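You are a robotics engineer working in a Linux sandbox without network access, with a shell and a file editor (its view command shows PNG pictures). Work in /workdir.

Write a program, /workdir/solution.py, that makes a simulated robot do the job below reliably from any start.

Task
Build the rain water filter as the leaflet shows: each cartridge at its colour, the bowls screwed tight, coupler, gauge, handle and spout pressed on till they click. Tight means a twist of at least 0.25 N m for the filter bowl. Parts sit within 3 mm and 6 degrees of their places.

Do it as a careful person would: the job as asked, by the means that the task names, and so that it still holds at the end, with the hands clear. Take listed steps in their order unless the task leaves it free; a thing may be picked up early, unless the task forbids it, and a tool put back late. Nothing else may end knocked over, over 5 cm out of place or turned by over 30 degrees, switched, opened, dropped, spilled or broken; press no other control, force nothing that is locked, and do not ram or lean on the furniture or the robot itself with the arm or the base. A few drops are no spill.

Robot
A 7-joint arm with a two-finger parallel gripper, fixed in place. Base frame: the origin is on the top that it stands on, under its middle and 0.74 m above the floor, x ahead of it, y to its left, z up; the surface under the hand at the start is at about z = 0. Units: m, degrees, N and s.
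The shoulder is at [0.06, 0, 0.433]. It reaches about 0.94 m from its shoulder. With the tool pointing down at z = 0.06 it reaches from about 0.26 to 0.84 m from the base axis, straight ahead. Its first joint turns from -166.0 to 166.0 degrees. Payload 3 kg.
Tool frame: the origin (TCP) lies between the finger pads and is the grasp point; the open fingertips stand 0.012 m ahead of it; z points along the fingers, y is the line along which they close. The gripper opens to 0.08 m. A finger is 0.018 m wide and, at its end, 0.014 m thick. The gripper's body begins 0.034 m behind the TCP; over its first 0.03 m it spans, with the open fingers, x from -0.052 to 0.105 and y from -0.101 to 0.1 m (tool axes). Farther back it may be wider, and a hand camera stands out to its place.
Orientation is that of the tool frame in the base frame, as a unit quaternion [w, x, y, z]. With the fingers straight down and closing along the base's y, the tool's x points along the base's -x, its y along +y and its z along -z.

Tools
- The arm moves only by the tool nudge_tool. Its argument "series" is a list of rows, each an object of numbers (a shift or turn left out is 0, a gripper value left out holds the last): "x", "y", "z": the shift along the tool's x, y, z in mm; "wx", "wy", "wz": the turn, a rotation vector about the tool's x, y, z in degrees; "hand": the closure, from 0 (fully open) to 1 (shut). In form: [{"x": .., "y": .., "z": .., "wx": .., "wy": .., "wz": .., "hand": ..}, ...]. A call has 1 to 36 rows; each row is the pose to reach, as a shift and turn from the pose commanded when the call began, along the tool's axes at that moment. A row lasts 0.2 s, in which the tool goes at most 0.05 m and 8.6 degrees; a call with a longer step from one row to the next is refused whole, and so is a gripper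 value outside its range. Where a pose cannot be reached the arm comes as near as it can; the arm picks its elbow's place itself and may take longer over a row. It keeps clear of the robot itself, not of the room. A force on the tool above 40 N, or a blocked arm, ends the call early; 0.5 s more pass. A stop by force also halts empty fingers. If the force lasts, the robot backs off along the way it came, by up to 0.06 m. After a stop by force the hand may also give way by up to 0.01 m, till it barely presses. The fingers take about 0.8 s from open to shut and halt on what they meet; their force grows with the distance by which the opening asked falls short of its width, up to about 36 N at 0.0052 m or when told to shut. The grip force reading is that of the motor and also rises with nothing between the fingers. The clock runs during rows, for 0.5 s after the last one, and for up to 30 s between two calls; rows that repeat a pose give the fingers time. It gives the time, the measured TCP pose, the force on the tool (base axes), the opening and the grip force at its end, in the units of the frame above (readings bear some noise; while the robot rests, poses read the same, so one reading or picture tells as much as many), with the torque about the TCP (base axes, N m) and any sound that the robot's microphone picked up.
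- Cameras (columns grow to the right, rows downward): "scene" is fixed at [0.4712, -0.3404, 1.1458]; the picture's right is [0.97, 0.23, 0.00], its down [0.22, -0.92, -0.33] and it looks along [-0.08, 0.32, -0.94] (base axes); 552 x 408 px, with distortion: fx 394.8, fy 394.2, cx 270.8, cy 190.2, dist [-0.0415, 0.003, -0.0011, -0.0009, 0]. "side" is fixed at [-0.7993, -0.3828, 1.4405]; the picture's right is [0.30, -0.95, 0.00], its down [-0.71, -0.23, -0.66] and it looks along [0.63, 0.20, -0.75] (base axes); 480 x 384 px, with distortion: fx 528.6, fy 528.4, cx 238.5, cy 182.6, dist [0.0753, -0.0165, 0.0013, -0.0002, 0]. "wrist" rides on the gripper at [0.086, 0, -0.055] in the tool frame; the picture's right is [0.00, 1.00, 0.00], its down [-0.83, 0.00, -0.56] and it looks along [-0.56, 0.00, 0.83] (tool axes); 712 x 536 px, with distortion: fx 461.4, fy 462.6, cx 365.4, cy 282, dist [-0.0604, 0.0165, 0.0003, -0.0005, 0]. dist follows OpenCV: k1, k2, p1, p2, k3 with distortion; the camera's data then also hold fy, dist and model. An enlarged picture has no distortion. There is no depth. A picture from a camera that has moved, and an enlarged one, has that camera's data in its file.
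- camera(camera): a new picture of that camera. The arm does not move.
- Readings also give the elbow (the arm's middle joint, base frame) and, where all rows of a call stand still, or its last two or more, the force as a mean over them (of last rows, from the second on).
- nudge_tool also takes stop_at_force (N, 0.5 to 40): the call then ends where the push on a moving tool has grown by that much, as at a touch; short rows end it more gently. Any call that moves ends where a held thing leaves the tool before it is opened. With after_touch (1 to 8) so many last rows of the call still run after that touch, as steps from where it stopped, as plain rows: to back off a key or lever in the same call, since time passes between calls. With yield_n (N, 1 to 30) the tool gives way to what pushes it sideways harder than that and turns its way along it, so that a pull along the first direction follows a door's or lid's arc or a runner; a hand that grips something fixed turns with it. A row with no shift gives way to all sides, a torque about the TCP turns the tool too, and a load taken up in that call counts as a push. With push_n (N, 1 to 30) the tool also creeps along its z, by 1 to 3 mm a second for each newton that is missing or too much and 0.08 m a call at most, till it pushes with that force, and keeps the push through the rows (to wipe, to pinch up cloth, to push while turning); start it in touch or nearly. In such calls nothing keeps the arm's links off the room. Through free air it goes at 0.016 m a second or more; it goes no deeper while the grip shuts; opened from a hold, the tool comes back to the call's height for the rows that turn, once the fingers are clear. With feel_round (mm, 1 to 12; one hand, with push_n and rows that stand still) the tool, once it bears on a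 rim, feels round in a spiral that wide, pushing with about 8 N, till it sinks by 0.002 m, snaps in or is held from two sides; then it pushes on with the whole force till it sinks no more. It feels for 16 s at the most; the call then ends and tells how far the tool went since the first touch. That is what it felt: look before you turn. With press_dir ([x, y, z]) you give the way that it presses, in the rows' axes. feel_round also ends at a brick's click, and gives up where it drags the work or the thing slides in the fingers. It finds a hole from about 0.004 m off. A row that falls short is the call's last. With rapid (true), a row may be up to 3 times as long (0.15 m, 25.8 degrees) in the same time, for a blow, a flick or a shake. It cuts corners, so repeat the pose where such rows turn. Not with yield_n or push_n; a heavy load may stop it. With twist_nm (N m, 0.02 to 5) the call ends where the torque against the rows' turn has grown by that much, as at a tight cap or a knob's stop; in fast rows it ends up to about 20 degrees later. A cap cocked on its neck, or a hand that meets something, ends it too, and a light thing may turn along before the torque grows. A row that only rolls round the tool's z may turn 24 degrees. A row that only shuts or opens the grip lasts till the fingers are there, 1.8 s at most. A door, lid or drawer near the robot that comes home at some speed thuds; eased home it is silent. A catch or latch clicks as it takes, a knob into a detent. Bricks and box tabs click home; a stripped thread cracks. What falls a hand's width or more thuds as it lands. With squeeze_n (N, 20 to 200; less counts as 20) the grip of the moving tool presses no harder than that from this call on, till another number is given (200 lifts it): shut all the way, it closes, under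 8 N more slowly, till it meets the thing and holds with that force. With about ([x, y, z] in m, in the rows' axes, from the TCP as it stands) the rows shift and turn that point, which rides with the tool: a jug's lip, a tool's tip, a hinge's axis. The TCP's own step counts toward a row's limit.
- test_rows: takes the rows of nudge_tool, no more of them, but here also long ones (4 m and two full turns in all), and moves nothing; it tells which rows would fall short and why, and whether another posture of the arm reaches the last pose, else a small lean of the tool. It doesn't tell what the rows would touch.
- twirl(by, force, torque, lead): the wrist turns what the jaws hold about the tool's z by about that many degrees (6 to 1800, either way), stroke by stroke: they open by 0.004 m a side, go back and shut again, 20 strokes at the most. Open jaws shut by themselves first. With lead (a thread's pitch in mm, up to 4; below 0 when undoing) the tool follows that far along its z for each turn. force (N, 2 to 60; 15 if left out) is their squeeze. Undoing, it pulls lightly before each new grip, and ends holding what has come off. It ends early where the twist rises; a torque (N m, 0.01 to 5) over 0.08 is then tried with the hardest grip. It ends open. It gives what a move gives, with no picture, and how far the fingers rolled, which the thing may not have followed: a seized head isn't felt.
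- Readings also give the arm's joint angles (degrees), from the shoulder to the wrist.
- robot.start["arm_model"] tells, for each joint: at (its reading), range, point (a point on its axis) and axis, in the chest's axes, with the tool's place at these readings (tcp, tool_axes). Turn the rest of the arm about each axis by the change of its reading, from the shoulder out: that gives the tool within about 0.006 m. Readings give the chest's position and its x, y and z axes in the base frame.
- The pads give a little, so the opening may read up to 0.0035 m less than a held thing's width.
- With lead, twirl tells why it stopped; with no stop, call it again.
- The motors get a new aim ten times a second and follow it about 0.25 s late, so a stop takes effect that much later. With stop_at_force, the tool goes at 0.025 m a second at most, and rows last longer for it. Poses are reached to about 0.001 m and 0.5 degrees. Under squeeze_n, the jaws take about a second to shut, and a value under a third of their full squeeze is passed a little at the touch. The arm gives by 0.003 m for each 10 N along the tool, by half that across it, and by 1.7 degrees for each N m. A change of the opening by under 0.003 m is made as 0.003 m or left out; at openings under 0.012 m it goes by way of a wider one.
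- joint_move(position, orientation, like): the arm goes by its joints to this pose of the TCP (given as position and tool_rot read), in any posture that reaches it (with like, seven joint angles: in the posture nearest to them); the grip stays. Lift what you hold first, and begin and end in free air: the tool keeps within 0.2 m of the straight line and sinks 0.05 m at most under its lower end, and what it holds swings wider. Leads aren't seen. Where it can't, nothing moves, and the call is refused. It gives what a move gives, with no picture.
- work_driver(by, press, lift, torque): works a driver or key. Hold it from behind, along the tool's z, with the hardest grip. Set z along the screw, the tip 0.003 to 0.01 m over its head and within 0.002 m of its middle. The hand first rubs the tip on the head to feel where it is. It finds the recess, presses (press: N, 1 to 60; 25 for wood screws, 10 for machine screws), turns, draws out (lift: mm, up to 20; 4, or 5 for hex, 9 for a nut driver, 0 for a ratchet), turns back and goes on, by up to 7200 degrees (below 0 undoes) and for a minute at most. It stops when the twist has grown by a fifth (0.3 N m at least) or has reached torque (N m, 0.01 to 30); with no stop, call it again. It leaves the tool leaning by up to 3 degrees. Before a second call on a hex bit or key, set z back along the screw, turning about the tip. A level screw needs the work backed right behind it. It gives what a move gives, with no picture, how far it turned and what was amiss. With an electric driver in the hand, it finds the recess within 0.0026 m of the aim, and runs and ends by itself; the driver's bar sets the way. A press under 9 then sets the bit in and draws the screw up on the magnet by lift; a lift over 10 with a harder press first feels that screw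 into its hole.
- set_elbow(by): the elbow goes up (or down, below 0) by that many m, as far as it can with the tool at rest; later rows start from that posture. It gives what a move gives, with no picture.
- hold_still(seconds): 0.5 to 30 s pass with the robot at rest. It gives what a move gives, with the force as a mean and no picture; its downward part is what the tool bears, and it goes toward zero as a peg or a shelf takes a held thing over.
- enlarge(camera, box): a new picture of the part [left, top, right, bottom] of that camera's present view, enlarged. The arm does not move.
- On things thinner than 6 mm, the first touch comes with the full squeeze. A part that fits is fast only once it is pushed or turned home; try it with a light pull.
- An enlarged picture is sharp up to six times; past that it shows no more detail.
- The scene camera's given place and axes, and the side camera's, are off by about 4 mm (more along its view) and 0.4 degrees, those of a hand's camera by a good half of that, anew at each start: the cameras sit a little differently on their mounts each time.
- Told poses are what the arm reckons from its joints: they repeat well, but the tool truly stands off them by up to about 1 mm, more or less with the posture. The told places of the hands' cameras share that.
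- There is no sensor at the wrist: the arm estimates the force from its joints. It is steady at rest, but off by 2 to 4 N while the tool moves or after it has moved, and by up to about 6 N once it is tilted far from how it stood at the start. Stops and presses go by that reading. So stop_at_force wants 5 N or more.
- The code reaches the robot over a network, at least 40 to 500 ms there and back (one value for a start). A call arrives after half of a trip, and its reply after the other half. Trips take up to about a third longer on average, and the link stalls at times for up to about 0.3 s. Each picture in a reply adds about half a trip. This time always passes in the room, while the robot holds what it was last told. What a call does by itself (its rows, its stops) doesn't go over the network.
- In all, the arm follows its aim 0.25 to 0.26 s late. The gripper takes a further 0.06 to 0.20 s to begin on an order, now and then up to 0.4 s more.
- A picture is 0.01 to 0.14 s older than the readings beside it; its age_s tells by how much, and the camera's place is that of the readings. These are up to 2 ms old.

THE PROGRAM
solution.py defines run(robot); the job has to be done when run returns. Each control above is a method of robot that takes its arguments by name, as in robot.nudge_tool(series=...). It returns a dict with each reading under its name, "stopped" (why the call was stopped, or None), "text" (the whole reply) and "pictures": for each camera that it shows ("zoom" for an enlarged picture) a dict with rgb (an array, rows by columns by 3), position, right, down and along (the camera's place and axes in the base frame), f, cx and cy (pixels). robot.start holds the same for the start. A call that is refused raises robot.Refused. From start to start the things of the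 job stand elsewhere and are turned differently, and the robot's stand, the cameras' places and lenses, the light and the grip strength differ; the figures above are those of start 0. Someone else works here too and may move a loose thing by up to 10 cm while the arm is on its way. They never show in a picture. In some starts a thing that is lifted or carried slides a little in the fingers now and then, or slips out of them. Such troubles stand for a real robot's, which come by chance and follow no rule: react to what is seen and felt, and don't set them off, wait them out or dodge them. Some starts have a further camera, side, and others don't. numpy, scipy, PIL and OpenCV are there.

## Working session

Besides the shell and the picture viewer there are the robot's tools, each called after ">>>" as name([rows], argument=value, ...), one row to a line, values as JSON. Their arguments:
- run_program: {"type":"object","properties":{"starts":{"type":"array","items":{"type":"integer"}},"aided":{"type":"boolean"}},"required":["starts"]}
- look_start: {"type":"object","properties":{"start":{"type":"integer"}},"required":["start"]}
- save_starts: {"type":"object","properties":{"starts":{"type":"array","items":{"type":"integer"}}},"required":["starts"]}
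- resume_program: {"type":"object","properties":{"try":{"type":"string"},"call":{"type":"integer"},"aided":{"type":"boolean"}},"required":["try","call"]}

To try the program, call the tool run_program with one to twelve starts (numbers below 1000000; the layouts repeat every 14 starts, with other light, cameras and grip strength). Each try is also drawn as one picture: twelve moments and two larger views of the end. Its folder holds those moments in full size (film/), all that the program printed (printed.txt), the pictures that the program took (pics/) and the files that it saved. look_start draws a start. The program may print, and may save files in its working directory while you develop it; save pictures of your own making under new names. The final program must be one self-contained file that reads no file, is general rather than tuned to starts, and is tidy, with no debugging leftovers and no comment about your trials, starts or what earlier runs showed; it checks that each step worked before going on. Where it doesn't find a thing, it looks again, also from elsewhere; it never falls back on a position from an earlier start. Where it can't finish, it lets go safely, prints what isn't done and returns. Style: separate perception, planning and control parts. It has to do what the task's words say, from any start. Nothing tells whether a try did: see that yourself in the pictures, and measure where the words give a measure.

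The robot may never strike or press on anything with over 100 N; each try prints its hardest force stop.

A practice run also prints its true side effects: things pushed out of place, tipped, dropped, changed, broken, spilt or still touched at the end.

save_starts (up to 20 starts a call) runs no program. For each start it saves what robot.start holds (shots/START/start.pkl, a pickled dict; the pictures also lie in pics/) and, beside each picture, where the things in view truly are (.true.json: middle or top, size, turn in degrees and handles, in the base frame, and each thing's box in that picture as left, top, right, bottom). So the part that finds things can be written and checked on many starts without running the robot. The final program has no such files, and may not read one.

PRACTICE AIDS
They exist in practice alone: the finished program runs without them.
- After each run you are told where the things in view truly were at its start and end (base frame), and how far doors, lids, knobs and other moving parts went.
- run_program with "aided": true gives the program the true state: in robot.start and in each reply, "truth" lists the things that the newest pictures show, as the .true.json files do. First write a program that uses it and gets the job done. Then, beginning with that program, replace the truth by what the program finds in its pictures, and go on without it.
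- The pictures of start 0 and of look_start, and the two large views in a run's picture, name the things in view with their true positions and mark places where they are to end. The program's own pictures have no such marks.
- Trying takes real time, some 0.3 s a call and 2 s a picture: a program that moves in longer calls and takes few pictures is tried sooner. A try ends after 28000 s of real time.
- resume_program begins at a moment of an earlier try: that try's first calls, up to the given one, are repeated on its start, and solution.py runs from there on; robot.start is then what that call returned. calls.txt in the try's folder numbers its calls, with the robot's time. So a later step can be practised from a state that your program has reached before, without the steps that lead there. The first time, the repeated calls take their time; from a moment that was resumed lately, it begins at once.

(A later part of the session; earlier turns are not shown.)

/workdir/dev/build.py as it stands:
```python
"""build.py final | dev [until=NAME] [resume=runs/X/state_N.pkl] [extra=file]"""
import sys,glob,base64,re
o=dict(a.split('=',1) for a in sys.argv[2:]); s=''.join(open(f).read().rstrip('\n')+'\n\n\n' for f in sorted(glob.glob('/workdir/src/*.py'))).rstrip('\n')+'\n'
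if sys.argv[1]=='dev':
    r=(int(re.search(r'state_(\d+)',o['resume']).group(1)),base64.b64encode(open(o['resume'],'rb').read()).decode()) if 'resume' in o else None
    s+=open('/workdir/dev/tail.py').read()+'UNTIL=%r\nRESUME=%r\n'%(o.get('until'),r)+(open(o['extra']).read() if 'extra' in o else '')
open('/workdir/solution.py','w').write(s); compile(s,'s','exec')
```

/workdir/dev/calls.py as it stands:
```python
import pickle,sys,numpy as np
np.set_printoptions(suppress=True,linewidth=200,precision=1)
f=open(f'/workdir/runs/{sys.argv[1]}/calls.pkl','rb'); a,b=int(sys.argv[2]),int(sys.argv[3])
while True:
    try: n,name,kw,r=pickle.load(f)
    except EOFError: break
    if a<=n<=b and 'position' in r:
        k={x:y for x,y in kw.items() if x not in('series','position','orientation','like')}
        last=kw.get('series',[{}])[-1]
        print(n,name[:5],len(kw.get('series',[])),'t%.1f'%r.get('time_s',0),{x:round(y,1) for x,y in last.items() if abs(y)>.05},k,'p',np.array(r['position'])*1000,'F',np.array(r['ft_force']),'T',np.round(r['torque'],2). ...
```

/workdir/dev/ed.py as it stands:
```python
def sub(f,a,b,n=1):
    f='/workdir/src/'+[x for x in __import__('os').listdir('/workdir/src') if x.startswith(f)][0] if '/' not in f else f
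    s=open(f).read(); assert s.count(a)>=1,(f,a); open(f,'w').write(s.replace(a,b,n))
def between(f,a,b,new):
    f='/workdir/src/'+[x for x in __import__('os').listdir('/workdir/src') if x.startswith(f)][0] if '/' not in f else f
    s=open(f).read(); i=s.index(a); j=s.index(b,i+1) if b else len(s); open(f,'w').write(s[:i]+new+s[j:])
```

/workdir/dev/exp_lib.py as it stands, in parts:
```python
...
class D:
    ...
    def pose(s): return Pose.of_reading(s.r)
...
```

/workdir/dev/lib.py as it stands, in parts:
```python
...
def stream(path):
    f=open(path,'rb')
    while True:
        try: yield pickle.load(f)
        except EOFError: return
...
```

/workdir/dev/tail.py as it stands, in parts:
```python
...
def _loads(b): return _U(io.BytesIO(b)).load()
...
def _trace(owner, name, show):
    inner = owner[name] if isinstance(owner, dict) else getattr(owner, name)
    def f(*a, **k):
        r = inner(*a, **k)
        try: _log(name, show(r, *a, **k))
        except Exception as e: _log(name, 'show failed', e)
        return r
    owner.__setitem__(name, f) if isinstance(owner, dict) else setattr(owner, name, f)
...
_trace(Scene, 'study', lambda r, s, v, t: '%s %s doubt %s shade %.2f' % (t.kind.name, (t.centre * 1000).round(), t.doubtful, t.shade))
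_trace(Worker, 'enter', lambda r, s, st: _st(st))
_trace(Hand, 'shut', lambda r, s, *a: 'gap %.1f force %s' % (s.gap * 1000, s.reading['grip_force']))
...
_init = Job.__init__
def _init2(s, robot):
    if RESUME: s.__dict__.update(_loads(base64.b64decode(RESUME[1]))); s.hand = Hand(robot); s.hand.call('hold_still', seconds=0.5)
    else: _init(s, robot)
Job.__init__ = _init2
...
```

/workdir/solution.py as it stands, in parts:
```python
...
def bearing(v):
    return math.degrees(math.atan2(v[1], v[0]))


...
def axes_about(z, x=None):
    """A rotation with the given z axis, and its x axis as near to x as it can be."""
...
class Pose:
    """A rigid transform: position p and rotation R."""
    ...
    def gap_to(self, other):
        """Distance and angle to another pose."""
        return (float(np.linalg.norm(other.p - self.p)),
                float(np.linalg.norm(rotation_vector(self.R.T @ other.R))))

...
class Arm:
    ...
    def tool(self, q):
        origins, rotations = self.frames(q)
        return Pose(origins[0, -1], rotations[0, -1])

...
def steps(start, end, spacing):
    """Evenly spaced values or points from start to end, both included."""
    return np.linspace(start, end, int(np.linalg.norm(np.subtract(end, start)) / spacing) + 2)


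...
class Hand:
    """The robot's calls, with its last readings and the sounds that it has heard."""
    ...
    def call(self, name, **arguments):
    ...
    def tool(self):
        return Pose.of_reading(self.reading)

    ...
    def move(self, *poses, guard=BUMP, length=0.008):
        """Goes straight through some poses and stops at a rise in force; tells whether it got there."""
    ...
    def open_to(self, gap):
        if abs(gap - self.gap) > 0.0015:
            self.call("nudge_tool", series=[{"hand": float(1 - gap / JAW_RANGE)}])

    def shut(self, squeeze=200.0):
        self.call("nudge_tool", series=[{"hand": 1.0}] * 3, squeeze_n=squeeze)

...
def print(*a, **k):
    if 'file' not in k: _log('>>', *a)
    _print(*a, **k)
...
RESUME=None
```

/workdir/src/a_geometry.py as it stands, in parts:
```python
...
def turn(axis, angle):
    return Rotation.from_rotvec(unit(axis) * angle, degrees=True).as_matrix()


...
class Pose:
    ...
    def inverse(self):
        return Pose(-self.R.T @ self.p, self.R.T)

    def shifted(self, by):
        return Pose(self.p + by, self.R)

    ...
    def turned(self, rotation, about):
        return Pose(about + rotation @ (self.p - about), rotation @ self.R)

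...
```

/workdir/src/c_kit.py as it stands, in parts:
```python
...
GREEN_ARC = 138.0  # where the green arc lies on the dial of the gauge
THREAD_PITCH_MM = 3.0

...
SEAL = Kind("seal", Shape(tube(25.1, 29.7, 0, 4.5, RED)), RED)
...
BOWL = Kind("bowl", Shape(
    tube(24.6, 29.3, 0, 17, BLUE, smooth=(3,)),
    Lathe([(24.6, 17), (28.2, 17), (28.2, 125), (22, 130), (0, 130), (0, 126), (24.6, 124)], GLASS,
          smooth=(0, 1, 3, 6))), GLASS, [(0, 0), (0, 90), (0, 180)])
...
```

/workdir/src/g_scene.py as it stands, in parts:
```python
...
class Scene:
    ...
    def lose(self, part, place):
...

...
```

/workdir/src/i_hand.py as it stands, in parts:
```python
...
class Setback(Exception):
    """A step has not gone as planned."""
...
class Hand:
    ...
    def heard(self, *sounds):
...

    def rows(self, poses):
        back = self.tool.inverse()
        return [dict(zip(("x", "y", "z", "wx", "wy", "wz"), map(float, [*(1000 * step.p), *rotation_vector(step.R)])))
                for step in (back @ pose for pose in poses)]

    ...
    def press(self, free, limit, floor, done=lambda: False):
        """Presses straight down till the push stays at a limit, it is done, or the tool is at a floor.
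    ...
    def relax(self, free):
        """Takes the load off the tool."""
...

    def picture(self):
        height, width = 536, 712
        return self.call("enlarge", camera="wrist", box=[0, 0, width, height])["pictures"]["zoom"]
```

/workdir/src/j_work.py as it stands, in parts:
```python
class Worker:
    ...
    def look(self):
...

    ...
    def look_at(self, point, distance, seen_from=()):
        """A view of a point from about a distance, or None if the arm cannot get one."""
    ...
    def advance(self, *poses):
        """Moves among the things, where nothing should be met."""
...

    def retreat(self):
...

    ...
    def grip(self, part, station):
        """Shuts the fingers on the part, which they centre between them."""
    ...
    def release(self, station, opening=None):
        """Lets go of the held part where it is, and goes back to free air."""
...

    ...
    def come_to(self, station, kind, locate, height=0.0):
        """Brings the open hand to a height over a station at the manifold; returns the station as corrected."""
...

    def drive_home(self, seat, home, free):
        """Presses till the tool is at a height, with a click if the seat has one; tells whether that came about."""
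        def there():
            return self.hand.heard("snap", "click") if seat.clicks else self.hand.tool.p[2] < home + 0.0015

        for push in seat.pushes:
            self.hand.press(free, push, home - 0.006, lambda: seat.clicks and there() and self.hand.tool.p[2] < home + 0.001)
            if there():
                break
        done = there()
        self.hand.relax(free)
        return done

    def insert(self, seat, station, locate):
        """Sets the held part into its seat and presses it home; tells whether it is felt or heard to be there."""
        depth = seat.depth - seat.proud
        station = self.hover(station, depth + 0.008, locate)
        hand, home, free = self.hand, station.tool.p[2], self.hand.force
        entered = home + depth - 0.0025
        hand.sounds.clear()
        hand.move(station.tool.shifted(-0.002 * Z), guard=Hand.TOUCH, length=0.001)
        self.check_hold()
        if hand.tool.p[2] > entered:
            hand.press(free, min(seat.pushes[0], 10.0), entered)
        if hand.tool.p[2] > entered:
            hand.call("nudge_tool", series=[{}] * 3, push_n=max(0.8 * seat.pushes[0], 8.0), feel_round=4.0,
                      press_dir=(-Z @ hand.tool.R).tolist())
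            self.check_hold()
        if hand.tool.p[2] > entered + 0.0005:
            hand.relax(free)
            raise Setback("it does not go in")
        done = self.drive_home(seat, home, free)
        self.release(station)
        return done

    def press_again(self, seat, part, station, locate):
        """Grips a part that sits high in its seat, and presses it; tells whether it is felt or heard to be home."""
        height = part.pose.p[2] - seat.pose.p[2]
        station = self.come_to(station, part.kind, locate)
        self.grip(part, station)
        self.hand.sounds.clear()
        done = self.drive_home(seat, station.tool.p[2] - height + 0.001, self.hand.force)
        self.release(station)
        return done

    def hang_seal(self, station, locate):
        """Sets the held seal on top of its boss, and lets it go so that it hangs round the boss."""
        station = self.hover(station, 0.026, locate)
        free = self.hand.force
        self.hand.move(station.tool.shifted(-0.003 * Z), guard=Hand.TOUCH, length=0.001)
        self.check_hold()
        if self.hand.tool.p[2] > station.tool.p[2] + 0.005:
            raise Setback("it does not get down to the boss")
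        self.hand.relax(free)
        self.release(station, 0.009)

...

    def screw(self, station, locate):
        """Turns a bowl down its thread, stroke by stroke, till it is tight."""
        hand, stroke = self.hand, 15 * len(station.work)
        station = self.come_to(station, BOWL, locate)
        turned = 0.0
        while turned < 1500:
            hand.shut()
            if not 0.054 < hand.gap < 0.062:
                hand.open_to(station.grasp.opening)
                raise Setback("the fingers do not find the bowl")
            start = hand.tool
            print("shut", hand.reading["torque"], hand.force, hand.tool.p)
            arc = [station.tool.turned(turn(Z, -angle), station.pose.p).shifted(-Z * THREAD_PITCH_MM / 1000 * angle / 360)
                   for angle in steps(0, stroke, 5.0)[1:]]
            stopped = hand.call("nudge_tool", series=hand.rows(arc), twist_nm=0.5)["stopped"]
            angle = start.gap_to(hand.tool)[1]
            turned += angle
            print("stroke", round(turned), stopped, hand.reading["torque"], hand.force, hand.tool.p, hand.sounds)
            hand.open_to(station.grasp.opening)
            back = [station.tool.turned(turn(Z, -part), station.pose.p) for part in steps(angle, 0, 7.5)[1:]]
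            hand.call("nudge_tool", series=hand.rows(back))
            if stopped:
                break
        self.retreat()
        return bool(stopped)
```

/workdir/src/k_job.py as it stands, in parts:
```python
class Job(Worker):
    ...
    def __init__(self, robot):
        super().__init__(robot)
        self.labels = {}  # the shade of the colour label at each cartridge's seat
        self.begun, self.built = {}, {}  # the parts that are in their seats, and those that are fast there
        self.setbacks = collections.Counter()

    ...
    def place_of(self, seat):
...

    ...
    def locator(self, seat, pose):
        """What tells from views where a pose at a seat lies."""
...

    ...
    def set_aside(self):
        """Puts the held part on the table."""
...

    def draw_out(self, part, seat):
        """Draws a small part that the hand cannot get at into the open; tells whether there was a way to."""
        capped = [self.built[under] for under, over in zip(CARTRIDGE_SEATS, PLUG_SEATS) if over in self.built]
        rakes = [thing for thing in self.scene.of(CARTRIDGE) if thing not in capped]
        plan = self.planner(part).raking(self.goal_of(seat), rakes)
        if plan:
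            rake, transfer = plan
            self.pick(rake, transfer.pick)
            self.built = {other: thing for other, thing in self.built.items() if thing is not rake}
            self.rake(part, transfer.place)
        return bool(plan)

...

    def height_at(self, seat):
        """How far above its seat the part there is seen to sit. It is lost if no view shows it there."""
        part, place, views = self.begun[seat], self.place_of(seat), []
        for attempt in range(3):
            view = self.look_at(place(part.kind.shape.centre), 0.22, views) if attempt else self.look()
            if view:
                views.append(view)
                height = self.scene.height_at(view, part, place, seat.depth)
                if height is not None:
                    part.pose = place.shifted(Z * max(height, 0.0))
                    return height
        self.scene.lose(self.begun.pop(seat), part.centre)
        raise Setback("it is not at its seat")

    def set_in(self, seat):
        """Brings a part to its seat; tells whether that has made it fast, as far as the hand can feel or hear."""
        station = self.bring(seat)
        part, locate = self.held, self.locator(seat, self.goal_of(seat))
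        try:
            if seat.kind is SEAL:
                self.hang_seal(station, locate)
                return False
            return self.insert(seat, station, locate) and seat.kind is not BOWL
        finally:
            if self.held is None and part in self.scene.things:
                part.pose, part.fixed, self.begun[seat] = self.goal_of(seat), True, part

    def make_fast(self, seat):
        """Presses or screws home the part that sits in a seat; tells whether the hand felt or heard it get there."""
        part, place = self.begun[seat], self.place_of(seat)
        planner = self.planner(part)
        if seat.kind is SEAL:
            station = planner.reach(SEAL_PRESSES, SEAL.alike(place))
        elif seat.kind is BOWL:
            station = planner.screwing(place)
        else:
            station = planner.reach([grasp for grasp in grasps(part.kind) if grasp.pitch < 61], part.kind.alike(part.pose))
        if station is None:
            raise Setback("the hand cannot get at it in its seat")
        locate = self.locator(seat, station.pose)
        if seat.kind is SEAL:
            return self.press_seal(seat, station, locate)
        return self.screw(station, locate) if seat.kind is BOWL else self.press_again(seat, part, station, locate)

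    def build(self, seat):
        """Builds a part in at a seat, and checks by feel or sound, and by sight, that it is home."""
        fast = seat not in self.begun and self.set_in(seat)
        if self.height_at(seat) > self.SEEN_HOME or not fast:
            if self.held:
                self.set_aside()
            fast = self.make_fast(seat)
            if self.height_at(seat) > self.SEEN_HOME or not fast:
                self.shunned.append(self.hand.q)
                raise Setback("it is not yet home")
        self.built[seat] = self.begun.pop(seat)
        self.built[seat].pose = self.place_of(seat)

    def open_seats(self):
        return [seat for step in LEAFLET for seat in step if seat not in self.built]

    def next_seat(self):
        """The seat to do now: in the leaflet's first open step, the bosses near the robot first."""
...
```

```bash
cd /workdir && python dev/calls.py 026_start5 450 494 20 | sed "s/{'squeeze_n': 200.0}//; s/{'twist_nm': 0.5}/TW/; s/nudge //" | cut -c1-175 | awk 'NR<=8||NR>=34'; python dev/calls.py 026_start5 543 557 20 | sed "s/{'squeeze_n': 200.0}//; s/{'twist_nm': 0.5}/TW/; s/nudge //" | cut -c1-175
```

```text
451 13 t933.1 {'x': -40.5, 'y': 0.2, 'z': 69.3, 'wy': -0.2, 'wz': -0.1} {'stop_at_force': 11.0} p [311.7   7.4 157.9] F [ 0.8 -0.1  0.1] T [-0.06, 0.14, 0.11] gap 67.8  
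452 3 t934.7 {'hand': 1.0}  p [311.6   7.5 158. ] F [ 0.7 -0.2  0.5] T [-0.06, 0.14, 0.13] gap 58.2  
453 22 t939.9 {'x': -0.6, 'y': -0.4, 'z': 1.0, 'wx': -52.2, 'wy': 0.1, 'wz': 91.2} TW p [311.2   6.3 157.2] F [-4.1 -2.2  3.8] T [0.11, -0.12, -0.08] gap 58.2  
454 1 t941.5 {'hand': 0.1} {} p [311.1   6.2 157.1] F [-1.4 -1.8 -1.9] T [0.1, -0.02, -0.08] gap 68.3  
455 14 t945.0 {'x': 0.6, 'y': 1.0, 'z': -0.4, 'wx': 52.3, 'wy': 0.2, 'wz': -91.0} {} p [313.1   8.3 157. ] F [-0.1  0.8 -0.2] T [-0.08, -0.01, 0.08] gap 68.3  
456 3 t946.6 {'hand': 1.0}  p [312.5   8.3 157. ] F [-0.7  0.6  0.2] T [0.1, 0.06, -0.07] gap 57.5  
457 22 t951.8 {'x': 0.9, 'y': -0.3, 'z': 0.7, 'wx': -52.4, 'wy': -0.5, 'wz': 91.2} TW p [311.9   5.5 155.9] F [-1.5 -6.4 -0.7] T [0.38, 0.11, -0.03] gap 57.5  
458 1 t953.3 {'hand': 0.1} {} p [311.9   5.4 155.9] F [-0.4 -0.2 -0.7] T [0.09, 0.05, -0.07] gap 67.5  
484 3 t1033.5 {'hand': 1.0}  p [312.8   8.8 158.4] F [ 14.2 -14.1  -1. ] T [-0.29, -0.17, 0.1] gap 57.3  
485 22 t1038.7 {'x': 0.7, 'y': -0.5, 'z': 2.2, 'wx': -52.1, 'wy': -0.1, 'wz': 90.8} TW p [312.3   4.6 157.3] F [ 12.4 -20.1   0.1] T [-0.66, 1.33, -0.04] gap 57.3  
486 1 t1040.7 {'hand': 0.1} {} p [312.2   4.6 157.3] F [-0.6 -0.3 -3.3] T [0.04, -0.1, -0.07] gap 68.3  
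487 15 t1044.4 {'x': 2.2, 'y': 0.9, 'z': 0.8, 'wx': 52.7, 'wz': -91.4} {} p [307.7  11.6 157.8] F [ 4.3 -6.5 -2.5] T [-0.03, 0.14, -0.02] gap 69.2  
488 3 t1046.2 {'hand': 1.0}  p [312.9   9.2 157.4] F [ 18.2 -19.8  -1.7] T [-0.25, 0.38, 0.15] gap 58.0  
489 22 t1051.4 {'x': 1.5, 'y': -0.6, 'z': 1.5, 'wx': -52.9, 'wz': 91.9} TW p [312.6   4.4 156.8] F [ 16.6 -21.5  -2.8] T [0.0, 0.29, -0.03] gap 58.0  
490 1 t1053.4 {'hand': 0.1} {} p [312.5   4.5 156.8] F [-0.4 -0.6 -2.2] T [0.15, -0.08, 0.16] gap 67.9  
491 15 t1057.2 {'x': 2.6, 'y': 0.7, 'z': 0.4, 'wx': 52.3, 'wy': 0.2, 'wz': -91.4} {} p [307.4  12.  157.9] F [  6.7 -10.5   0.8] T [-0.05, 0.17, 0.02] gap 69.3  
492 3 t1058.3 {'hand': 1.0}  p [311.8   8.  158.1] F [-1.4 -1.1  1. ] T [-0.08, -0.04, 0.19] gap 57.3 stopped in row 1: th 
493 22 t1063.0 {'x': -0.2, 'y': -0.6, 'z': 1.3, 'wx': -52.2, 'wy': -0.4, 'wz': 91.2} TW p [311.3   6.5 156.9] F [-5.1 -2.  -0.1] T [0.92, -0.66, -0.96] gap 57.7 stopped in row
494 1 t1064.3 {'hand': 0.1} {} p [311.5   6.6 156.9] F [-1.8 -2.6 -0.4] T [0.27, 0.01, -0.21] gap 67.8  
543 3 t1191.0 {'hand': 1.0}  p [378.9  75.  158.3] F [-5.4  1.6  3.9] T [0.14, 0.33, -0.02] gap 58.2  
544 31 t1199.1 {'x': 0.8, 'y': -0.2, 'z': 1.5, 'wx': 0.1, 'wy': 0.3, 'wz': 150.0} TW p [378.1  73.1 157.1] F [-9.2 -0.4 13.2] T [0.06, 0.63, 0.04] gap 58.2  
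545 1 t1200.7 {'hand': 0.1} {} p [378.1  73.  156.9] F [ 0.3 -0.9 -0.7] T [0.0, 0.04, 0.24] gap 68.2  
546 21 t1205.7 {'x': 1.2, 'y': 0.6, 'z': -1.1, 'wx': -0.6, 'wy': -0.2, 'wz': -150.2} {} p [381.4  75.  157.8] F [-0.6 -0.9  0. ] T [0.17, -0.05, 0.12] gap 68.2  
547 3 t1207.4 {'hand': 1.0}  p [379.4  76.3 157.5] F [-4.3  4.3  2.4] T [0.3, 0.28, 0.11] gap 57.3  
548 31 t1214.4 {'x': 2.2, 'y': -0.4, 'z': 0.7, 'wx': 0.8, 'wy': 0.3, 'wz': 150.3} TW p [378.3  71.6 156.5] F [-4.3 -2.   0.3] T [-0.37, 0.5, 0.17] gap 57.3  
549 1 t1216.4 {'hand': 0.1} {} p [378.4  71.6 156.4] F [ 0.2 -1.6  0.4] T [0.01, 0.0, 0.04] gap 68.3  
550 21 t1221.4 {'x': 2.6, 'y': 0.3, 'z': -1.6, 'wx': -0.3, 'wy': 0.2, 'wz': -150.6} {} p [381.2  75.3 158.9] F [-0.7  0.3 -0.3] T [-0.08, 0.16, 0.1] gap 68.3  
551 3 t1222.9 {'hand': 1.0}  p [379.3  76.4 158.6] F [-6.2  7.1 -0.3] T [-0.79, -0.94, 0.08] gap 58.2  
552 31 t1229.9 {'x': 2.3, 'y': -0.6, 'z': 1.8, 'wx': 0.2, 'wz': 150.4} TW p [378.1  71.7 157.2] F [-4.1 -3.8  4.6] T [-0.21, 0.32, 0.16] gap 58.2  
553 1 t1231.9 {'hand': 0.1} {} p [378.   71.6 157.1] F [ 0.7  0.  -0.9] T [-0.06, 0.08, 0.21] gap 68.2  
554 21 t1236.9 {'x': 2.6, 'y': 0.7, 'z': -0.9, 'wx': -0.3, 'wy': 0.2, 'wz': -150.4} {} p [381.   75.7 157.8] F [-0.6 -2.3 -1.5] T [0.22, -0.07, 0.1] gap 68.2  
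555 3 t1238.5 {'hand': 1.0}  p [379.4  76.4 157.8] F [-3.3  0.4  1.8] T [0.54, 0.47, 0.21] gap 58.2  
556 31 t1239.6 {'x': 2.3, 'y': -0.5, 'z': 1.0, 'wx': 0.2, 'wy': -0.2, 'wz': 150.2} TW p [379.6  76.2 157.6] F [ 6.1 -1.6 -3. ] T [1.08, 1.06, -0.12] gap 58.1 stopped in row 3:
557 1 t1240.8 {'hand': 0.1} {} p [379.6  76.2 158.3] F [ 0.2 -0.9 -0.7] T [0.29, 0.17, 0.16] gap 68.2  
```

```bash
cd /workdir && python - <<'E'
exec(open('/workdir/dev/lib.py').read())
for n,name,kw,r in stream('/workdir/runs/026_start5/calls.pkl'):
    if n in (486,): print(r['text'][:900])
E
python - <<'E'
import glob
s=''.join(open(f).read()+'\n\n' for f in sorted(glob.glob('/workdir/src/*.py')))
s+='''
np.set_printoptions(suppress=True,precision=2,linewidth=200)
def run(robot):
    h=Hand(robot); h.call("hold_still",seconds=.5)
    goal=Pose([.3783,.0742,.158],axes_about(-Z,h.tool.R[:,0]))
    for i in range(3): h.move(goal); print((h.tool.p-goal.p)*1000,h.tool.gap_to(goal)[1],h.reading['torque'])
    h.shut(); y0=bearing(h.tool.R[:,0]); c=0
    for d in [3,3,30,30,30]+[6]*6+[2]*14:
        r=h.call('nudge_tool',series=[{'wz':float(a)} for a in steps(0,d,5)[1:]]+[{'wz':d}]); c+=d
        print(c,round((y0-bearing(h.tool.R[:,0])+10)%360-10,1),r['torque'][2],h.force,r['stopped'] or '',r.get('heard') or '')
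        if r['torque'][2]<-1.1: break
    h.open_to(.068); print(h.reading['torque'])
'''
open('/workdir/solution.py','w').write(s)
E
```

```text
time_s: 1040.7
position: [0.3122, 0.0046, 0.1573]
tool_rot: [-0.223, 0.486, 0.835, 0.131]
ft_force: [-0.6, -0.3, -3.3]
mean force: [-0.5, -0.41, -3.05]
torque: [0.04, -0.1, -0.07]
finger_gap: 0.0683
grip_force: 0.1
joint angles: [-7.9, 3.6, 0.8, 166.3, 42.0, 36.7, 13.5]
elbow: [0.161, -0.013, 0.7431]
joints allow a turn about the tool's z of: [100.0, -220.0]
chest position: [0.0, -0.0, 0.4331]
chest axes: [[1.0, 0.0, 0.0], [0.0, 1.0, 0.0], [0.0, 0.0, 1.0]]
```

>>> resume_program(try="026_start5", call=550)

```text
start 5: the program ran to its end; ended at 1265 s after 31 calls; force stops 1, the hardest at 50 N; side effects: none; picture: runs/027_start5/film.png
truly, at the start (base frame, m): bowl seal middle [0.527, 0.055, 0.018], turned -139.0 degrees; mesh cartridge middle [0.584, 0.287, 0.045], turned -158.0 degrees; cartridge plug middle [0.253, 0.089, 0.014], turned -51.0 degrees; bowl seal middle [0.456, -0.008, 0.018], turned -139.0 degrees; sediment cartridge middle [0.613, 0.202, 0.045], turned 117.0 degrees; cartridge plug middle [0.369, -0.202, 0.014], turned -10.0 degrees; bowl seal middle [0.384, -0.071, 0.018], turned -139.0 degrees; carbon cartridge middle [0.377, 0.299, 0.045], turned -43.0 degrees; cartridge plug middle [0.271, -0.223, 0.014], turned 158.0 degrees; filter bowl middle [0.575, 0.441, 0.029], turned 138.0 degrees; filter bowl middle [0.697, 0.362, 0.065], turned -141.0 degrees; filter bowl middle [0.8, 0.289, 0.029], turned -19.0 degrees; hose coupler middle [0.206, -0.243, 0.062], turned -132.0 degrees; pressure gauge middle [0.119, -0.247, 0.028], turned -132.0 degrees; tap handle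 middle [0.077, -0.293, 0.041], turned -132.0 degrees; swan neck spout middle [0.103, -0.357, 0.085], turned -42.0 degrees
truly, at the end (base frame, m): bowl seal middle [0.445, 0.141, 0.042], turned -28.0 degrees; mesh cartridge middle [0.446, 0.141, 0.103], turned 170.0 degrees; cartridge plug middle [0.312, 0.007, 0.152], turned 139.0 degrees; bowl seal middle [0.378, 0.075, 0.042], turned 38.0 degrees; sediment cartridge middle [0.378, 0.074, 0.103], turned 159.0 degrees; cartridge plug middle [0.377, 0.074, 0.152], turned 16.0 degrees; bowl seal middle [0.31, 0.006, 0.042], turned 154.0 degrees; carbon cartridge middle [0.311, 0.007, 0.103], turned -65.0 degrees; cartridge plug middle [0.446, 0.142, 0.152], turned 157.0 degrees; filter bowl middle [0.311, 0.007, 0.11], turned 131.0 degrees; filter bowl middle [0.378, 0.074, 0.11], turned -146.0 degrees; filter bowl middle [0.8, 0.289, 0.029], turned -19.0 degrees; hose coupler middle [0.206, -0.243, 0.062], turned -132.0 degrees; pressure gauge middle [0.119, -0.247, 0.028], turned -132.0 degrees; tap handle middle [0.077, -0.293, 0.041], turned -132.0 degrees; swan neck spout middle [0.103, -0.357, 0.085], turned -42.0 degrees
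[-0.3 -0.3 -0.5] 0.2251223485200971 [0.19, -0.06, 0.12]
[-0.3 -0.3  0.6] 0.2251223485200971 [0.2, -0.07, 0.23]
[0.2 0.3 0.4] 0.6239089666935488 [0.11, 0.06, 0.23]
3 2.7 0.23 [1.8 0.4 0.9]  
6 5.8 0.11 [-0.6  1.3 -0.6]  
36 35.8 0.2 [-0.6  0.5  0.3]  
66 65.9 0.15 [-0.7  0.  -0.5]  
96 96.2 0.13 [ 2.2 -4.3 -0.9]  
102 102.1 0.29 [ 2.6 -4.   0.4]  
108 108.1 0.09 [ 3.4 -4.7  0.3]  
114 114.0 0.1 [ 2.1 -4.6  2. ]  
120 120.1 0.11 [ 2.2 -4.3  1.2]  
126 126.2 0.14 [ 3.1 -2.8  0.1]  
132 131.9 0.34 [ 1.5 -3.3 -0.6]  
134 134.2 0.26 [ 3.4 -1.4  0.2]  
136 135.9 0.09 [ 0.2 -3.3  0.5]  
138 138.1 0.09 [ 1.2 -4.2  0.2]  
140 140.1 0.02 [ 4.8 -4.   0.5]  
142 141.9 0.24 [ 4.7 -4.7  0.9]  
144 144.0 0.1 [ 2.2 -4.9  0.7]  
146 146.1 0.19 [ 3.8 -5.1  0. ]  
148 147.8 0.07 [ 4.3 -5.1  0.2]  
150 150.1 0.19 [ 5.6 -4.8 -2.9]  
152 151.3 0.55 [-0.2 -6.8  0.2]  
154 152.8 0.64 [-2.3 -6.3  0.2]  
156 154.1 1.02 [ 0.7 -5.8 -0.4]  
158 155.7 1.57 [ 6.3 -2.4 -3.7]  
160 157.2 1.72 [  6.   -2.2 -10.8]  
[0.1, -0.13, 0.1]
```

```bash
cd /workdir; python - <<'E'
exec(open('/workdir/dev/ed.py').read())
sub('i','''    def rows(self, poses):
        back = self.tool.inverse()
''','''    def rows(self, poses, origin=None):
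        back = (origin or self.tool).inverse()
''')
sub('i','''    def picture(self):''','''    def twist(self, start, axle, angle, lead=0.0, **stops):
        """Turns the aim from a pose clockwise about an upright axle, sinking by a lead each turn; tells if it was stopped."""
        arc = [start.turned(turn(Z, -part), axle).shifted(-Z * lead * part / 360) for part in steps(0, angle, 5.0)[1:]]
        return bool(self.call("nudge_tool", series=self.rows(arc, start), **stops)["stopped"])

    def picture(self):''')
between('j','    def screw(',None,'''    def tighten(self, axle):
        """Turns the gripped bowl on by single degrees; tells whether it then stands against a firm twist."""
        self.hand.shut()
        for _ in range(14):
            self.hand.twist(self.hand.tool, axle, 1.2)
            if self.hand.reading["torque"][2] > TIGHT:
                return True
        return False

    def screw(self, station, locate):
        """Turns a bowl down its thread with a light grip, stroke by stroke; tells whether it has come tight."""
        hand, stroke, tight = self.hand, 15 * len(station.work), False
        station = self.come_to(station, BOWL, locate)
        axle = station.pose.p
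        for _ in range(1400 // stroke):
            if hand.tool.gap_to(station.tool)[0] > 0.0008:
                self.advance(station.tool)
            hand.shut(20.0)
            if abs(hand.gap - station.grasp.width) > 0.004:
                hand.open_to(station.grasp.opening)
                raise Setback("the fingers do not find the bowl")
            tight = hand.twist(station.tool, axle, stroke, THREAD_PITCH, twist_nm=0.5) and self.tighten(axle)
            angle = station.tool.gap_to(hand.tool)[1]
            hand.open_to(station.grasp.opening)
            hand.twist(station.tool.turned(turn(Z, -angle), axle), axle, -angle, THREAD_PITCH)
            if tight:
                break
        self.retreat()
        return tight
''')
sub('c','THREAD_PITCH_MM = 3.0','THREAD_PITCH = 0.003\nTIGHT = 0.75  # N m: the twist that a bowl must have, and as much again as its reading may be off')
between('j','    def press_again(','    def hang_seal','''    def press_again(self, seat, part, station, locate):
        """Grips a part that may sit high in its seat and presses it hard; tells whether it is felt or heard to be home."""
        station = self.come_to(station, part.kind, locate)
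        self.grip(part, station)
        free = self.hand.force
        self.hand.sounds.clear()
        self.hand.press(free, seat.pushes[-1], station.tool.p[2] - seat.depth, self.clicked)
        self.hand.relax(free)
        self.release(station)
        return self.clicked() or not seat.clicks

''')
between('j','    def drive_home(','    def insert','''    def clicked(self):
        return self.hand.heard("snap", "click")

    def drive_home(self, seat, home, free):
        """Presses till the tool is at a height, with a click if the seat has one; tells whether that came about."""
        done = False
        for push in seat.pushes:
            if not done:
                self.hand.press(free, push, home - 0.006, lambda: self.clicked() and self.hand.tool.p[2] < home + 0.001)
                done = self.clicked() if seat.clicks else self.hand.tool.p[2] < home + 0.002
        self.hand.relax(free)
        return done

''')
sub('k','''        self.begun, self.built = {}, {}  # the parts that are in their seats, and those that are fast there
''','''        self.begun, self.built = {}, {}  # the parts that are in their seats, and those that are known to be home
        self.felt = set()  # the seats at which the part was felt or heard to go home
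''')
between('k','    def height_at(','    def set_in','''    def is_home(self, seat):
        """Whether the part in a seat was felt or heard to go home, and is seen there. It is lost if no view shows it."""
        part, place, views, heights = self.begun[seat], self.place_of(seat), [], []
        for attempt in range(3):
            view = self.look_at(place(part.kind.shape.centre), 0.22, views) if attempt else self.look()
            views += [view] if view else []
            height = view and self.scene.height_at(view, part, place, seat.depth)
            heights += [] if height is None else [max(height, 0.0)]
            if heights and (min(heights) < self.SEEN_HOME or seat not in self.felt):
                break
        if not heights:
            self.felt.discard(seat)
            self.scene.lose(self.begun.pop(seat), part.centre)
            raise Setback("it is not at its seat")
        part.pose = place.shifted(Z * min(heights))
        return seat in self.felt and min(heights) < self.SEEN_HOME

''')
between('k','    def build(','    def open_seats','''    def build(self, seat):
        """Builds a part in at a seat. One that will not go home is taken out and set in anew."""
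        if seat in self.begun and seat not in self.felt and seat.kind is not SEAL and self.setbacks[seat] % 3 == 2:
            self.begun.pop(seat).fixed = False
        if seat not in self.begun and self.set_in(seat):
            self.felt.add(seat)
        if not self.is_home(seat):
            if self.held:
                self.set_aside()
            if self.make_fast(seat):
                self.felt.add(seat)
            if not self.is_home(seat):
                raise Setback("it is not yet home")
        self.built[seat] = self.begun.pop(seat)
        self.built[seat].pose = self.place_of(seat)

''')
sub('k','''        locate = self.locator(seat, station.pose)
        if seat.kind is SEAL:''','''        locate = self.locator(seat, station.pose)
        self.shunned.append(station.posture)
        if seat.kind is SEAL:''')
sub('k','''            self.built = {other: thing for other, thing in self.built.items() if thing is not rake}
''','''            self.built = {other: thing for other, thing in self.built.items() if thing is not rake}
            self.felt &= {*self.built, *self.begun}
''')
sub('/workdir/dev/tail.py',"    if RESUME: s.__dict__.update(_loads(base64.b64decode(RESUME[1]))); s.hand = Hand(robot); s.hand.call('hold_still', seconds=0.5)\n    else: _init(s, robot)","    if RESUME: robot.start = dict(_loads(base64.b64decode(RESUME[2])), **robot.start)\n    _init(s, robot)\n    if RESUME: s.__dict__.update(_loads(base64.b64decode(RESUME[1]))); s.hand.call('hold_still', seconds=0.5)")
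sub('/workdir/dev/tail.py',"_trace(Worker, 'enter'","_trace(Hand, 'twist', lambda r, s, st, ax, a, *b, **k: '%.0f %s Tz %.2f F %s off %s' % (a, r, s.reading['torque'][2], s.force, ((s.tool.p - ax)[:2] * 1000).round(1)))\n_trace(Worker, 'enter'")
sub('/workdir/dev/build.py',"open(o['resume'],'rb').read()).decode())","open(o['resume'],'rb').read()).decode(),base64.b64encode(pickle.dumps({k:v for k,v in pickle.load(open('/workdir/shots/5/start.pkl','rb')).items() if k in('arm_model','chest position')})).decode())")
sub('/workdir/dev/build.py',"import sys,","import pickle,sys,")
E
python dev/build.py dev resume=runs/026_start5/state_0560.pkl
```

```text
(no output)
```

>>> resume_program(try="026_start5", call=560)

```text
start 5: the program ran to its end; ended at 2010 s after 333 calls; force stops 0; side effects: none; picture: runs/028_start5/film.png
truly, at the start (base frame, m): bowl seal middle [0.527, 0.055, 0.018], turned -139.0 degrees; mesh cartridge middle [0.584, 0.287, 0.045], turned -158.0 degrees; cartridge plug middle [0.253, 0.089, 0.014], turned -51.0 degrees; bowl seal middle [0.456, -0.008, 0.018], turned -139.0 degrees; sediment cartridge middle [0.613, 0.202, 0.045], turned 117.0 degrees; cartridge plug middle [0.369, -0.202, 0.014], turned -10.0 degrees; bowl seal middle [0.384, -0.071, 0.018], turned -139.0 degrees; carbon cartridge middle [0.377, 0.299, 0.045], turned -43.0 degrees; cartridge plug middle [0.271, -0.223, 0.014], turned 158.0 degrees; filter bowl middle [0.575, 0.441, 0.029], turned 138.0 degrees; filter bowl middle [0.697, 0.362, 0.065], turned -141.0 degrees; filter bowl middle [0.8, 0.289, 0.029], turned -19.0 degrees; hose coupler middle [0.206, -0.243, 0.062], turned -132.0 degrees; pressure gauge middle [0.119, -0.247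, 0.028], turned -132.0 degrees; tap handle middle [0.077, -0.293, 0.041], turned -132.0 degrees; swan neck spout middle [0.103, -0.357, 0.085], turned -42.0 degrees
truly, at the end (base frame, m): bowl seal middle [0.445, 0.141, 0.042], turned -28.0 degrees; mesh cartridge middle [0.446, 0.141, 0.103], turned 170.0 degrees; cartridge plug middle [0.312, 0.007, 0.152], turned 139.0 degrees; bowl seal middle [0.378, 0.075, 0.042], turned 39.0 degrees; sediment cartridge middle [0.378, 0.074, 0.103], turned 159.0 degrees; cartridge plug middle [0.377, 0.074, 0.152], turned 16.0 degrees; bowl seal middle [0.31, 0.006, 0.042], turned 154.0 degrees; carbon cartridge middle [0.311, 0.007, 0.103], turned -65.0 degrees; cartridge plug middle [0.446, 0.142, 0.152], turned 157.0 degrees; filter bowl middle [0.311, 0.007, 0.11], turned 131.0 degrees; filter bowl middle [0.378, 0.074, 0.11], turned -141.0 degrees; filter bowl middle [0.445, 0.142, 0.11], turned 147.0 degrees; hose coupler middle [0.525, 0.182, 0.087], turned -90.0 degrees; pressure gauge middle [0.486, 0.221, 0.061], turned -129.0 degrees; tap handle middle [0.281, -0.066, 0.068], turned -135.0 degrees; swan neck spout middle [0.141, -0.025, 0.009], turned 88.0 degrees
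strainer: it has shifted in the fingers
spout: it does not go in
spout: it is not at its seat
spout: the hand cannot get at it
spout: the hand cannot get at it
spout: the hand cannot get at it
handle: the fingers closed to 15 mm
handle: the fingers closed to 15 mm
spout: the hand cannot get at it
spout: the hand cannot get at it
spout: the hand cannot get at it
spout: the hand cannot get at it
Not done: spout
```

```bash
cd /workdir; ls runs/028_start5/*.pkl | xargs -n1 basename | tr '\n' ' '; grep -v "correction\|STOP.*changed by\|shut gap 5[0-9]" runs/028_start5/log.txt | awk '/twist/{p=1} p' | cut -c1-150 | head -130
```

```text
calls.pkl looks.pkl state_0561.pkl state_0639.pkl state_0661.pkl state_0680.pkl state_0713.pkl state_0775.pkl state_0805.pkl state_0834.pkl state_0844.pkl state_0857.pkl state_0867.pkl state_0893.pkl  605   87 twist 150 False Tz 0.31 F [-4.6 -0.9  3.4] off [-1.2 -0.4]
 607   91 twist -150 False Tz 0.03 F [-0.3  0.2  0. ] off [0.7 0.2]
 610   97 twist 150 False Tz 0.10 F [-0.4  0.9  0.6] off [-0.4 -0.2]
 612  100 twist -150 False Tz 0.11 F [ 0.2 -1.9  1.1] off [-0.5  0.2]
 614  107 twist 150 False Tz 0.16 F [-0.5 -0.1  1.3] off [-0.4 -0.1]
 616  110 twist -150 False Tz 0.03 F [-0.5 -0.3  1.3] off [-0.3  0.1]
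 618  117 twist 150 False Tz 0.29 F [ 0.4 -0.4  0. ] off [-0.5 -0.3]
 620  120 twist -150 False Tz 0.16 F [1.4 0.4 0.4] off [-0.2  0.3]
 622  127 twist 150 False Tz 0.21 F [ 0.3 -1.3  1.3] off [-0.7 -0.2]
 624  132 twist -150 False Tz 0.02 F [-0.8 -0.7  0.3] off [-0.3  0.2]
 626  141 twist 150 False Tz -0.02 F [-0.9  0.9  1.3] off [-0.5 -0.1]
 628  146 twist -150 False Tz 0.10 F [ 2.2 -1.4 -0.8] off [ 0.  -0.2]
 630  150 nudge_tool STOP stopped in row 6: the torque grew by the amount asked; the commanded p None F [0.7, 0.1, -0.1] p [0.446, 0.1409, 0.1578]
 630  150 twist 150 True Tz 0.11 F [ 0.7  0.1 -0.1] off [ 0.2 -0.5]
 632  153 twist 1 False Tz 0.26 F [-0.6 -0.9 -0.3] off [ 0.2 -0.5]
 633  155 twist 1 False Tz 0.23 F [1.4 0.3 1.7] off [ 0.2 -0.5]
 634  156 twist 1 False Tz 0.49 F [1.5 0.4 2.3] off [ 0.1 -0.5]
 635  158 twist 1 False Tz 0.90 F [-0.6 -1.1  0.7] off [ 0.1 -0.5]
 637  160 twist -24 False Tz 0.15 F [0.9 0.5 0.8] off [ 0.1 -0.1]
 639  163 height_at bowl -1.6
 639  163 ===== strainer
 646  168 enter cost 0.9 tilt 15 w 12 pitch 15 p [  35. -349.   26.] q [-130.    9.   32.  159.   21.   23. -141.]
 647  169 find_again strainer [  35.2 -349.2   -0.5] d [-1.  -0.7 -0.2] tilt 0
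 649  172 find_again strainer [  35.4 -349.1   -0.4] d [0.2 0.1 0.1] tilt 0
 651  175 shut gap 11.3 force 42.9
 659  189 enter cost 0.4 tilt 15 w 12 pitch 15 p [527. 182.  88.] q [  24.   25.   -3.  125.    4.   45. -177.]
 660  190 fit_held strainer 0.68 d [-3.4 -0.2  0.1] [  0.4 -14.2  -0. ]
 660  191 >> strainer: it has shifted in the fingers
 661  192 ===== strainer
 664  195 enter cost 0.3 tilt 1 w 12 pitch 1 p [524. 182.  88.] q [  23.   21.   -2.  136.    2.   23. -145.]
 665  195 fit_held strainer 0.74 d [ 0.4 -0.2 -0.7] [-0.1 -0.7 -0. ]
 667  200 fit_held strainer 0.68 d [-0.6  0.1  0.3] [-0.1  0.6  0. ]
 674  212 press limit 30.0 load [-8.3 -1.4 28.9] over floor 5.8
 680  219 height_at strainer -0.3
 680  219 ===== coupler
 685  224 enter cost 0.6 tilt 30 w 29 pitch 30 p [ 207. -242.   67.] q [ -58.    6.    7.  160.  -30.   42. -193.]
 686  225 find_again coupler [ 206.3 -242.6   24. ] d [-0.6 -0.8 -1.4] tilt 0
 688  227 find_again coupler [ 206.5 -242.8   24.3] d [ 0.2 -0.3  0.3] tilt 0
 690  230 shut gap 31.2 force 43.3
 697  242 enter cost 0.7 tilt 30 w 29 pitch 30 p [526. 182.  92.] q [  23.   32.   -1.  113.   -4.   65. -185.]
 698  243 fit_held coupler 0.73 d [-0.1 -0.  -0.8] [ 0.   0.2 -0. ]
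 700  247 fit_held coupler 0.73 d [0.4 0.4 0.6] [-0.1 -0.8  0.1]
 702  250 fit_held coupler 0.75 d [ 0.  -0.2  0.1] [ 0.1 -0.3 -0. ]
 707  261 nudge_tool STOP None snap F [-1.0, -1.9, 15.2] p [0.5258, 0.182, 0.0909]
 707  261 press limit 30.0 load [-0.3 -1.1 16.8] over floor 6.5
 713  269 height_at coupler -0.6
 713  269 ===== gauge
 719  274 enter cost 1.6 tilt 0 w 40 pitch 0 p [ 120. -248.   43.] q [ -57.   16.  -26.  151. -154.  -16. -165.]
 720  275 study gauge [ 119. -246.   29.] doubt False shade 0.00
 720  275 find_again gauge [ 119.2 -246.3    9.8] d [-1.3  1.3  0.2] tilt 0
 722  278 study gauge [ 119. -246.   28.] doubt False shade 0.00
 722  278 find_again gauge [ 119.1 -246.4    9.3] d [-0.  -0.1 -0.5] tilt 0
 724  281 shut gap 38.6 force 43.0
 728  289 refused joint_move it found no way there; nothing moved
 731  292 refused joint_move it found no way there; nothing moved
 736  299 enter cost 0.0 tilt 0 w 40 pitch 0 p [ 230. -470.   33.] q [-70.  22.   0. 137.  -0.  22.  -5.]
 737  300 fit_held gauge 0.60 d [-0.1  0.8  0.1] [ 0.  -0.3  0. ]
 739  305 fit_held gauge 0.61 d [ 0.1 -0.7 -0. ] [ 0.1  0.  -0. ]
 746  316 enter cost 0.6 tilt 0 w 40 pitch 0 p [ 230. -470.   33.] q [-23.  31. -42. 134.  44.  30.  99.]
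 747  317 study gauge [ 231. -471.   20.] doubt False shade 0.00
 747  317 find_again gauge [ 231.2 -471.1    1. ] d [ 1.2 -1.1  1. ] tilt 0
 749  320 study gauge [ 231. -471.   19.] doubt False shade 0.00
 749  320 find_again gauge [ 231.  -471.2    0.1] d [-0.2 -0.1 -0.9] tilt 0
 751  322 shut gap 38.6 force 42.5
 759  338 enter cost 0.5 tilt 0 w 40 pitch 0 p [486. 221.  75.] q [ 26.  20.   1. 140.  -1.  20. -77.]
 760  339 fit_held gauge 0.65 d [-1.  -0.3  0.1] [ 0.1 -0.5 -0. ]
 762  344 fit_held gauge 0.63 d [ 0.1 -0.1 -0.2] [ 0. -0.  0.]
 768  355 nudge_tool STOP None snap F [-8.0, -4.6, 27.7] p [0.4859, 0.2203, 0.0758]
 769  356 press limit 30.0 load [-9.6 -5.1 29.8] over floor 6.9
 775  365 height_at gauge 0.5
 775  365 ===== spout
 780  382 enter cost 1.7 tilt 45 w 10 pitch 45 p [ 123. -336.  139.] q [   5.   32.  -41.  158.  101.  -24. -181.]
 781  383 find_again spout [ 117.3 -340.6    7.1] d [-5.4 -4.5 -0.4] tilt 0
 783  385 find_again spout [ 117.4 -340.4    6.9] d [ 0.1  0.2 -0.3] tilt 0
 785  388 shut gap 8.8 force 43.3
 789  395 refused joint_move it found no way there; nothing moved
 795  404 enter cost 1.6 tilt 45 w 10 pitch 45 p [232. -36. 176.] q [-20. -17.  -6. 168.  13.  73.  11.]
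 796  405 fit_held spout 0.67 d [2.8 2.1 1.1] [-0.9  0.8 -0.1]
 798  409 fit_held spout 0.65 d [ 0.  -0.  -0.3] [ 0.  -0.1  0.1]
 802  413 press limit 10.0 load [0.4 1.  8.3] over floor 5.6
 804  426 >> spout: it does not go in
 805  428 ===== spout
 807  429 enter cost 2.0 tilt 44 w 10 pitch 44 p [231. -37. 175.] q [-22. -17.  -3. 168.  13.  72.  11.]
 808  430 fit_held spout 0.66 d [-0.3 -3.5 -0.4] [ 2.6 -0.2 -0.7]
 810  433 fit_held spout 0.63 d [-0.2 -1.1 -0.4] [ 0.2 -0.2  0.3]
 814  438 press limit 10.0 load [-0.3 -0.2  9.4] over floor 4.8
 815  443 nudge_tool STOP stopped in row 3: it sank and bears again, or is held from two sides;  None F [-1.8, -2.1, -0.6] p [0.2354, -0.0351, 0.1752]
 819  448 press limit 30.0 load [-0.9 -0.8 32.4] over floor 6.3
 821  450 press limit 36.0 load [-1.2 -0.7 36.6] over floor 6.3
 826  455 height_at spout None
 829  459 height_at spout None
 834  465 height_at spout None
 834  465 >> spout: it is not at its seat
 834  465 ===== spout
 839  473 study spout [196. -26.   9.] doubt True shade 0.00
 839  473 find_parts missing []
 844  480 find_again spout [ 166.9 -103.6   13.4] d [-1.3  0.  -0.4] tilt 93
 844  480 study spout [196. -26.   9.] doubt False shade 0.00
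 844  480 >> spout: the hand cannot get at it
 844  480 ===== spout
 844  480 >> spout: the hand cannot get at it
 844  480 ===== spout
 844  480 >> spout: the hand cannot get at it
 844  480 ===== handle
 850  486 enter cost 0.6 tilt 30 w 9 pitch 30 p [  78. -292.   56.] q [-103.    7.    9.  158.   26.   42. -165.]
 851  487 find_again handle [  78.9 -291.9   23. ] d [ 1.4  0.  -1.3] tilt 0
 853  489 find_again handle [  79.1 -291.2   23.2] d [0.2 0.7 0.2] tilt 0
 855  491 shut gap 14.6 force 42.9
 856  492 >> handle: the fingers closed to 15 mm
 857  494 ===== handle
 860  496 enter cost 0.8 tilt 30 w 9 pitch 30 p [  79. -291.   55.] q [-145.   11.   49.  159.   15.   40. -157.]
 861  497 find_again handle [  78.6 -292.5   22.5] d [-0.5 -1.3 -0.7] tilt 0
 863  499 find_again handle [  79.5 -291.4   23.1] d [0.9 1.1 0.6] tilt 0
 865  501 shut gap 14.6 force 43.4
 866  502 >> handle: the fingers closed to 15 mm
 867  504 ===== handle
 871  507 enter cost 0.9 tilt 45 w 46 pitch 45 p [  83. -294.   52.] q [-62.  15. -11. 148. -23.  58. -13.]
 872  508 find_again handle [  78.3 -292.8   22.7] d [-1.2 -1.4 -0.5] tilt 0
 874  511 find_again handle [  78.4 -293.    21.2] d [ 0.1 -0.2 -1.4] tilt 0
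 876  514 shut gap 45.2 force 42.4
 881  520 enter cost 2.1 tilt 45 w 46 pitch 45 p [284. -69.  81.] q [-36.  11.  10. 156.  14.  57.   7.]
 882  521 fit_held handle 0.78 d [ 0.6  1.2 -1.2] [-1.5  0.9 -1.7]
 884  525 fit_held handle 0.74 d [ 0.7 -0.3  0.7] [ 0.6 -0.   0.3]
 888  531 nudge_tool STOP None snap F [-2.5, -0.1, 9.3] p [0.2841, -0.069, 0.0775]
 888  531 press limit 30.0 load [-1.   1.8 11.7] over floor 3.8
 893  536 height_at handle -4.2
 893  536 ===== spout
 893  536 >> spout: the hand cannot get at it
 893  536 ===== spout
 893  536 >> spout: the hand cannot get at it
```

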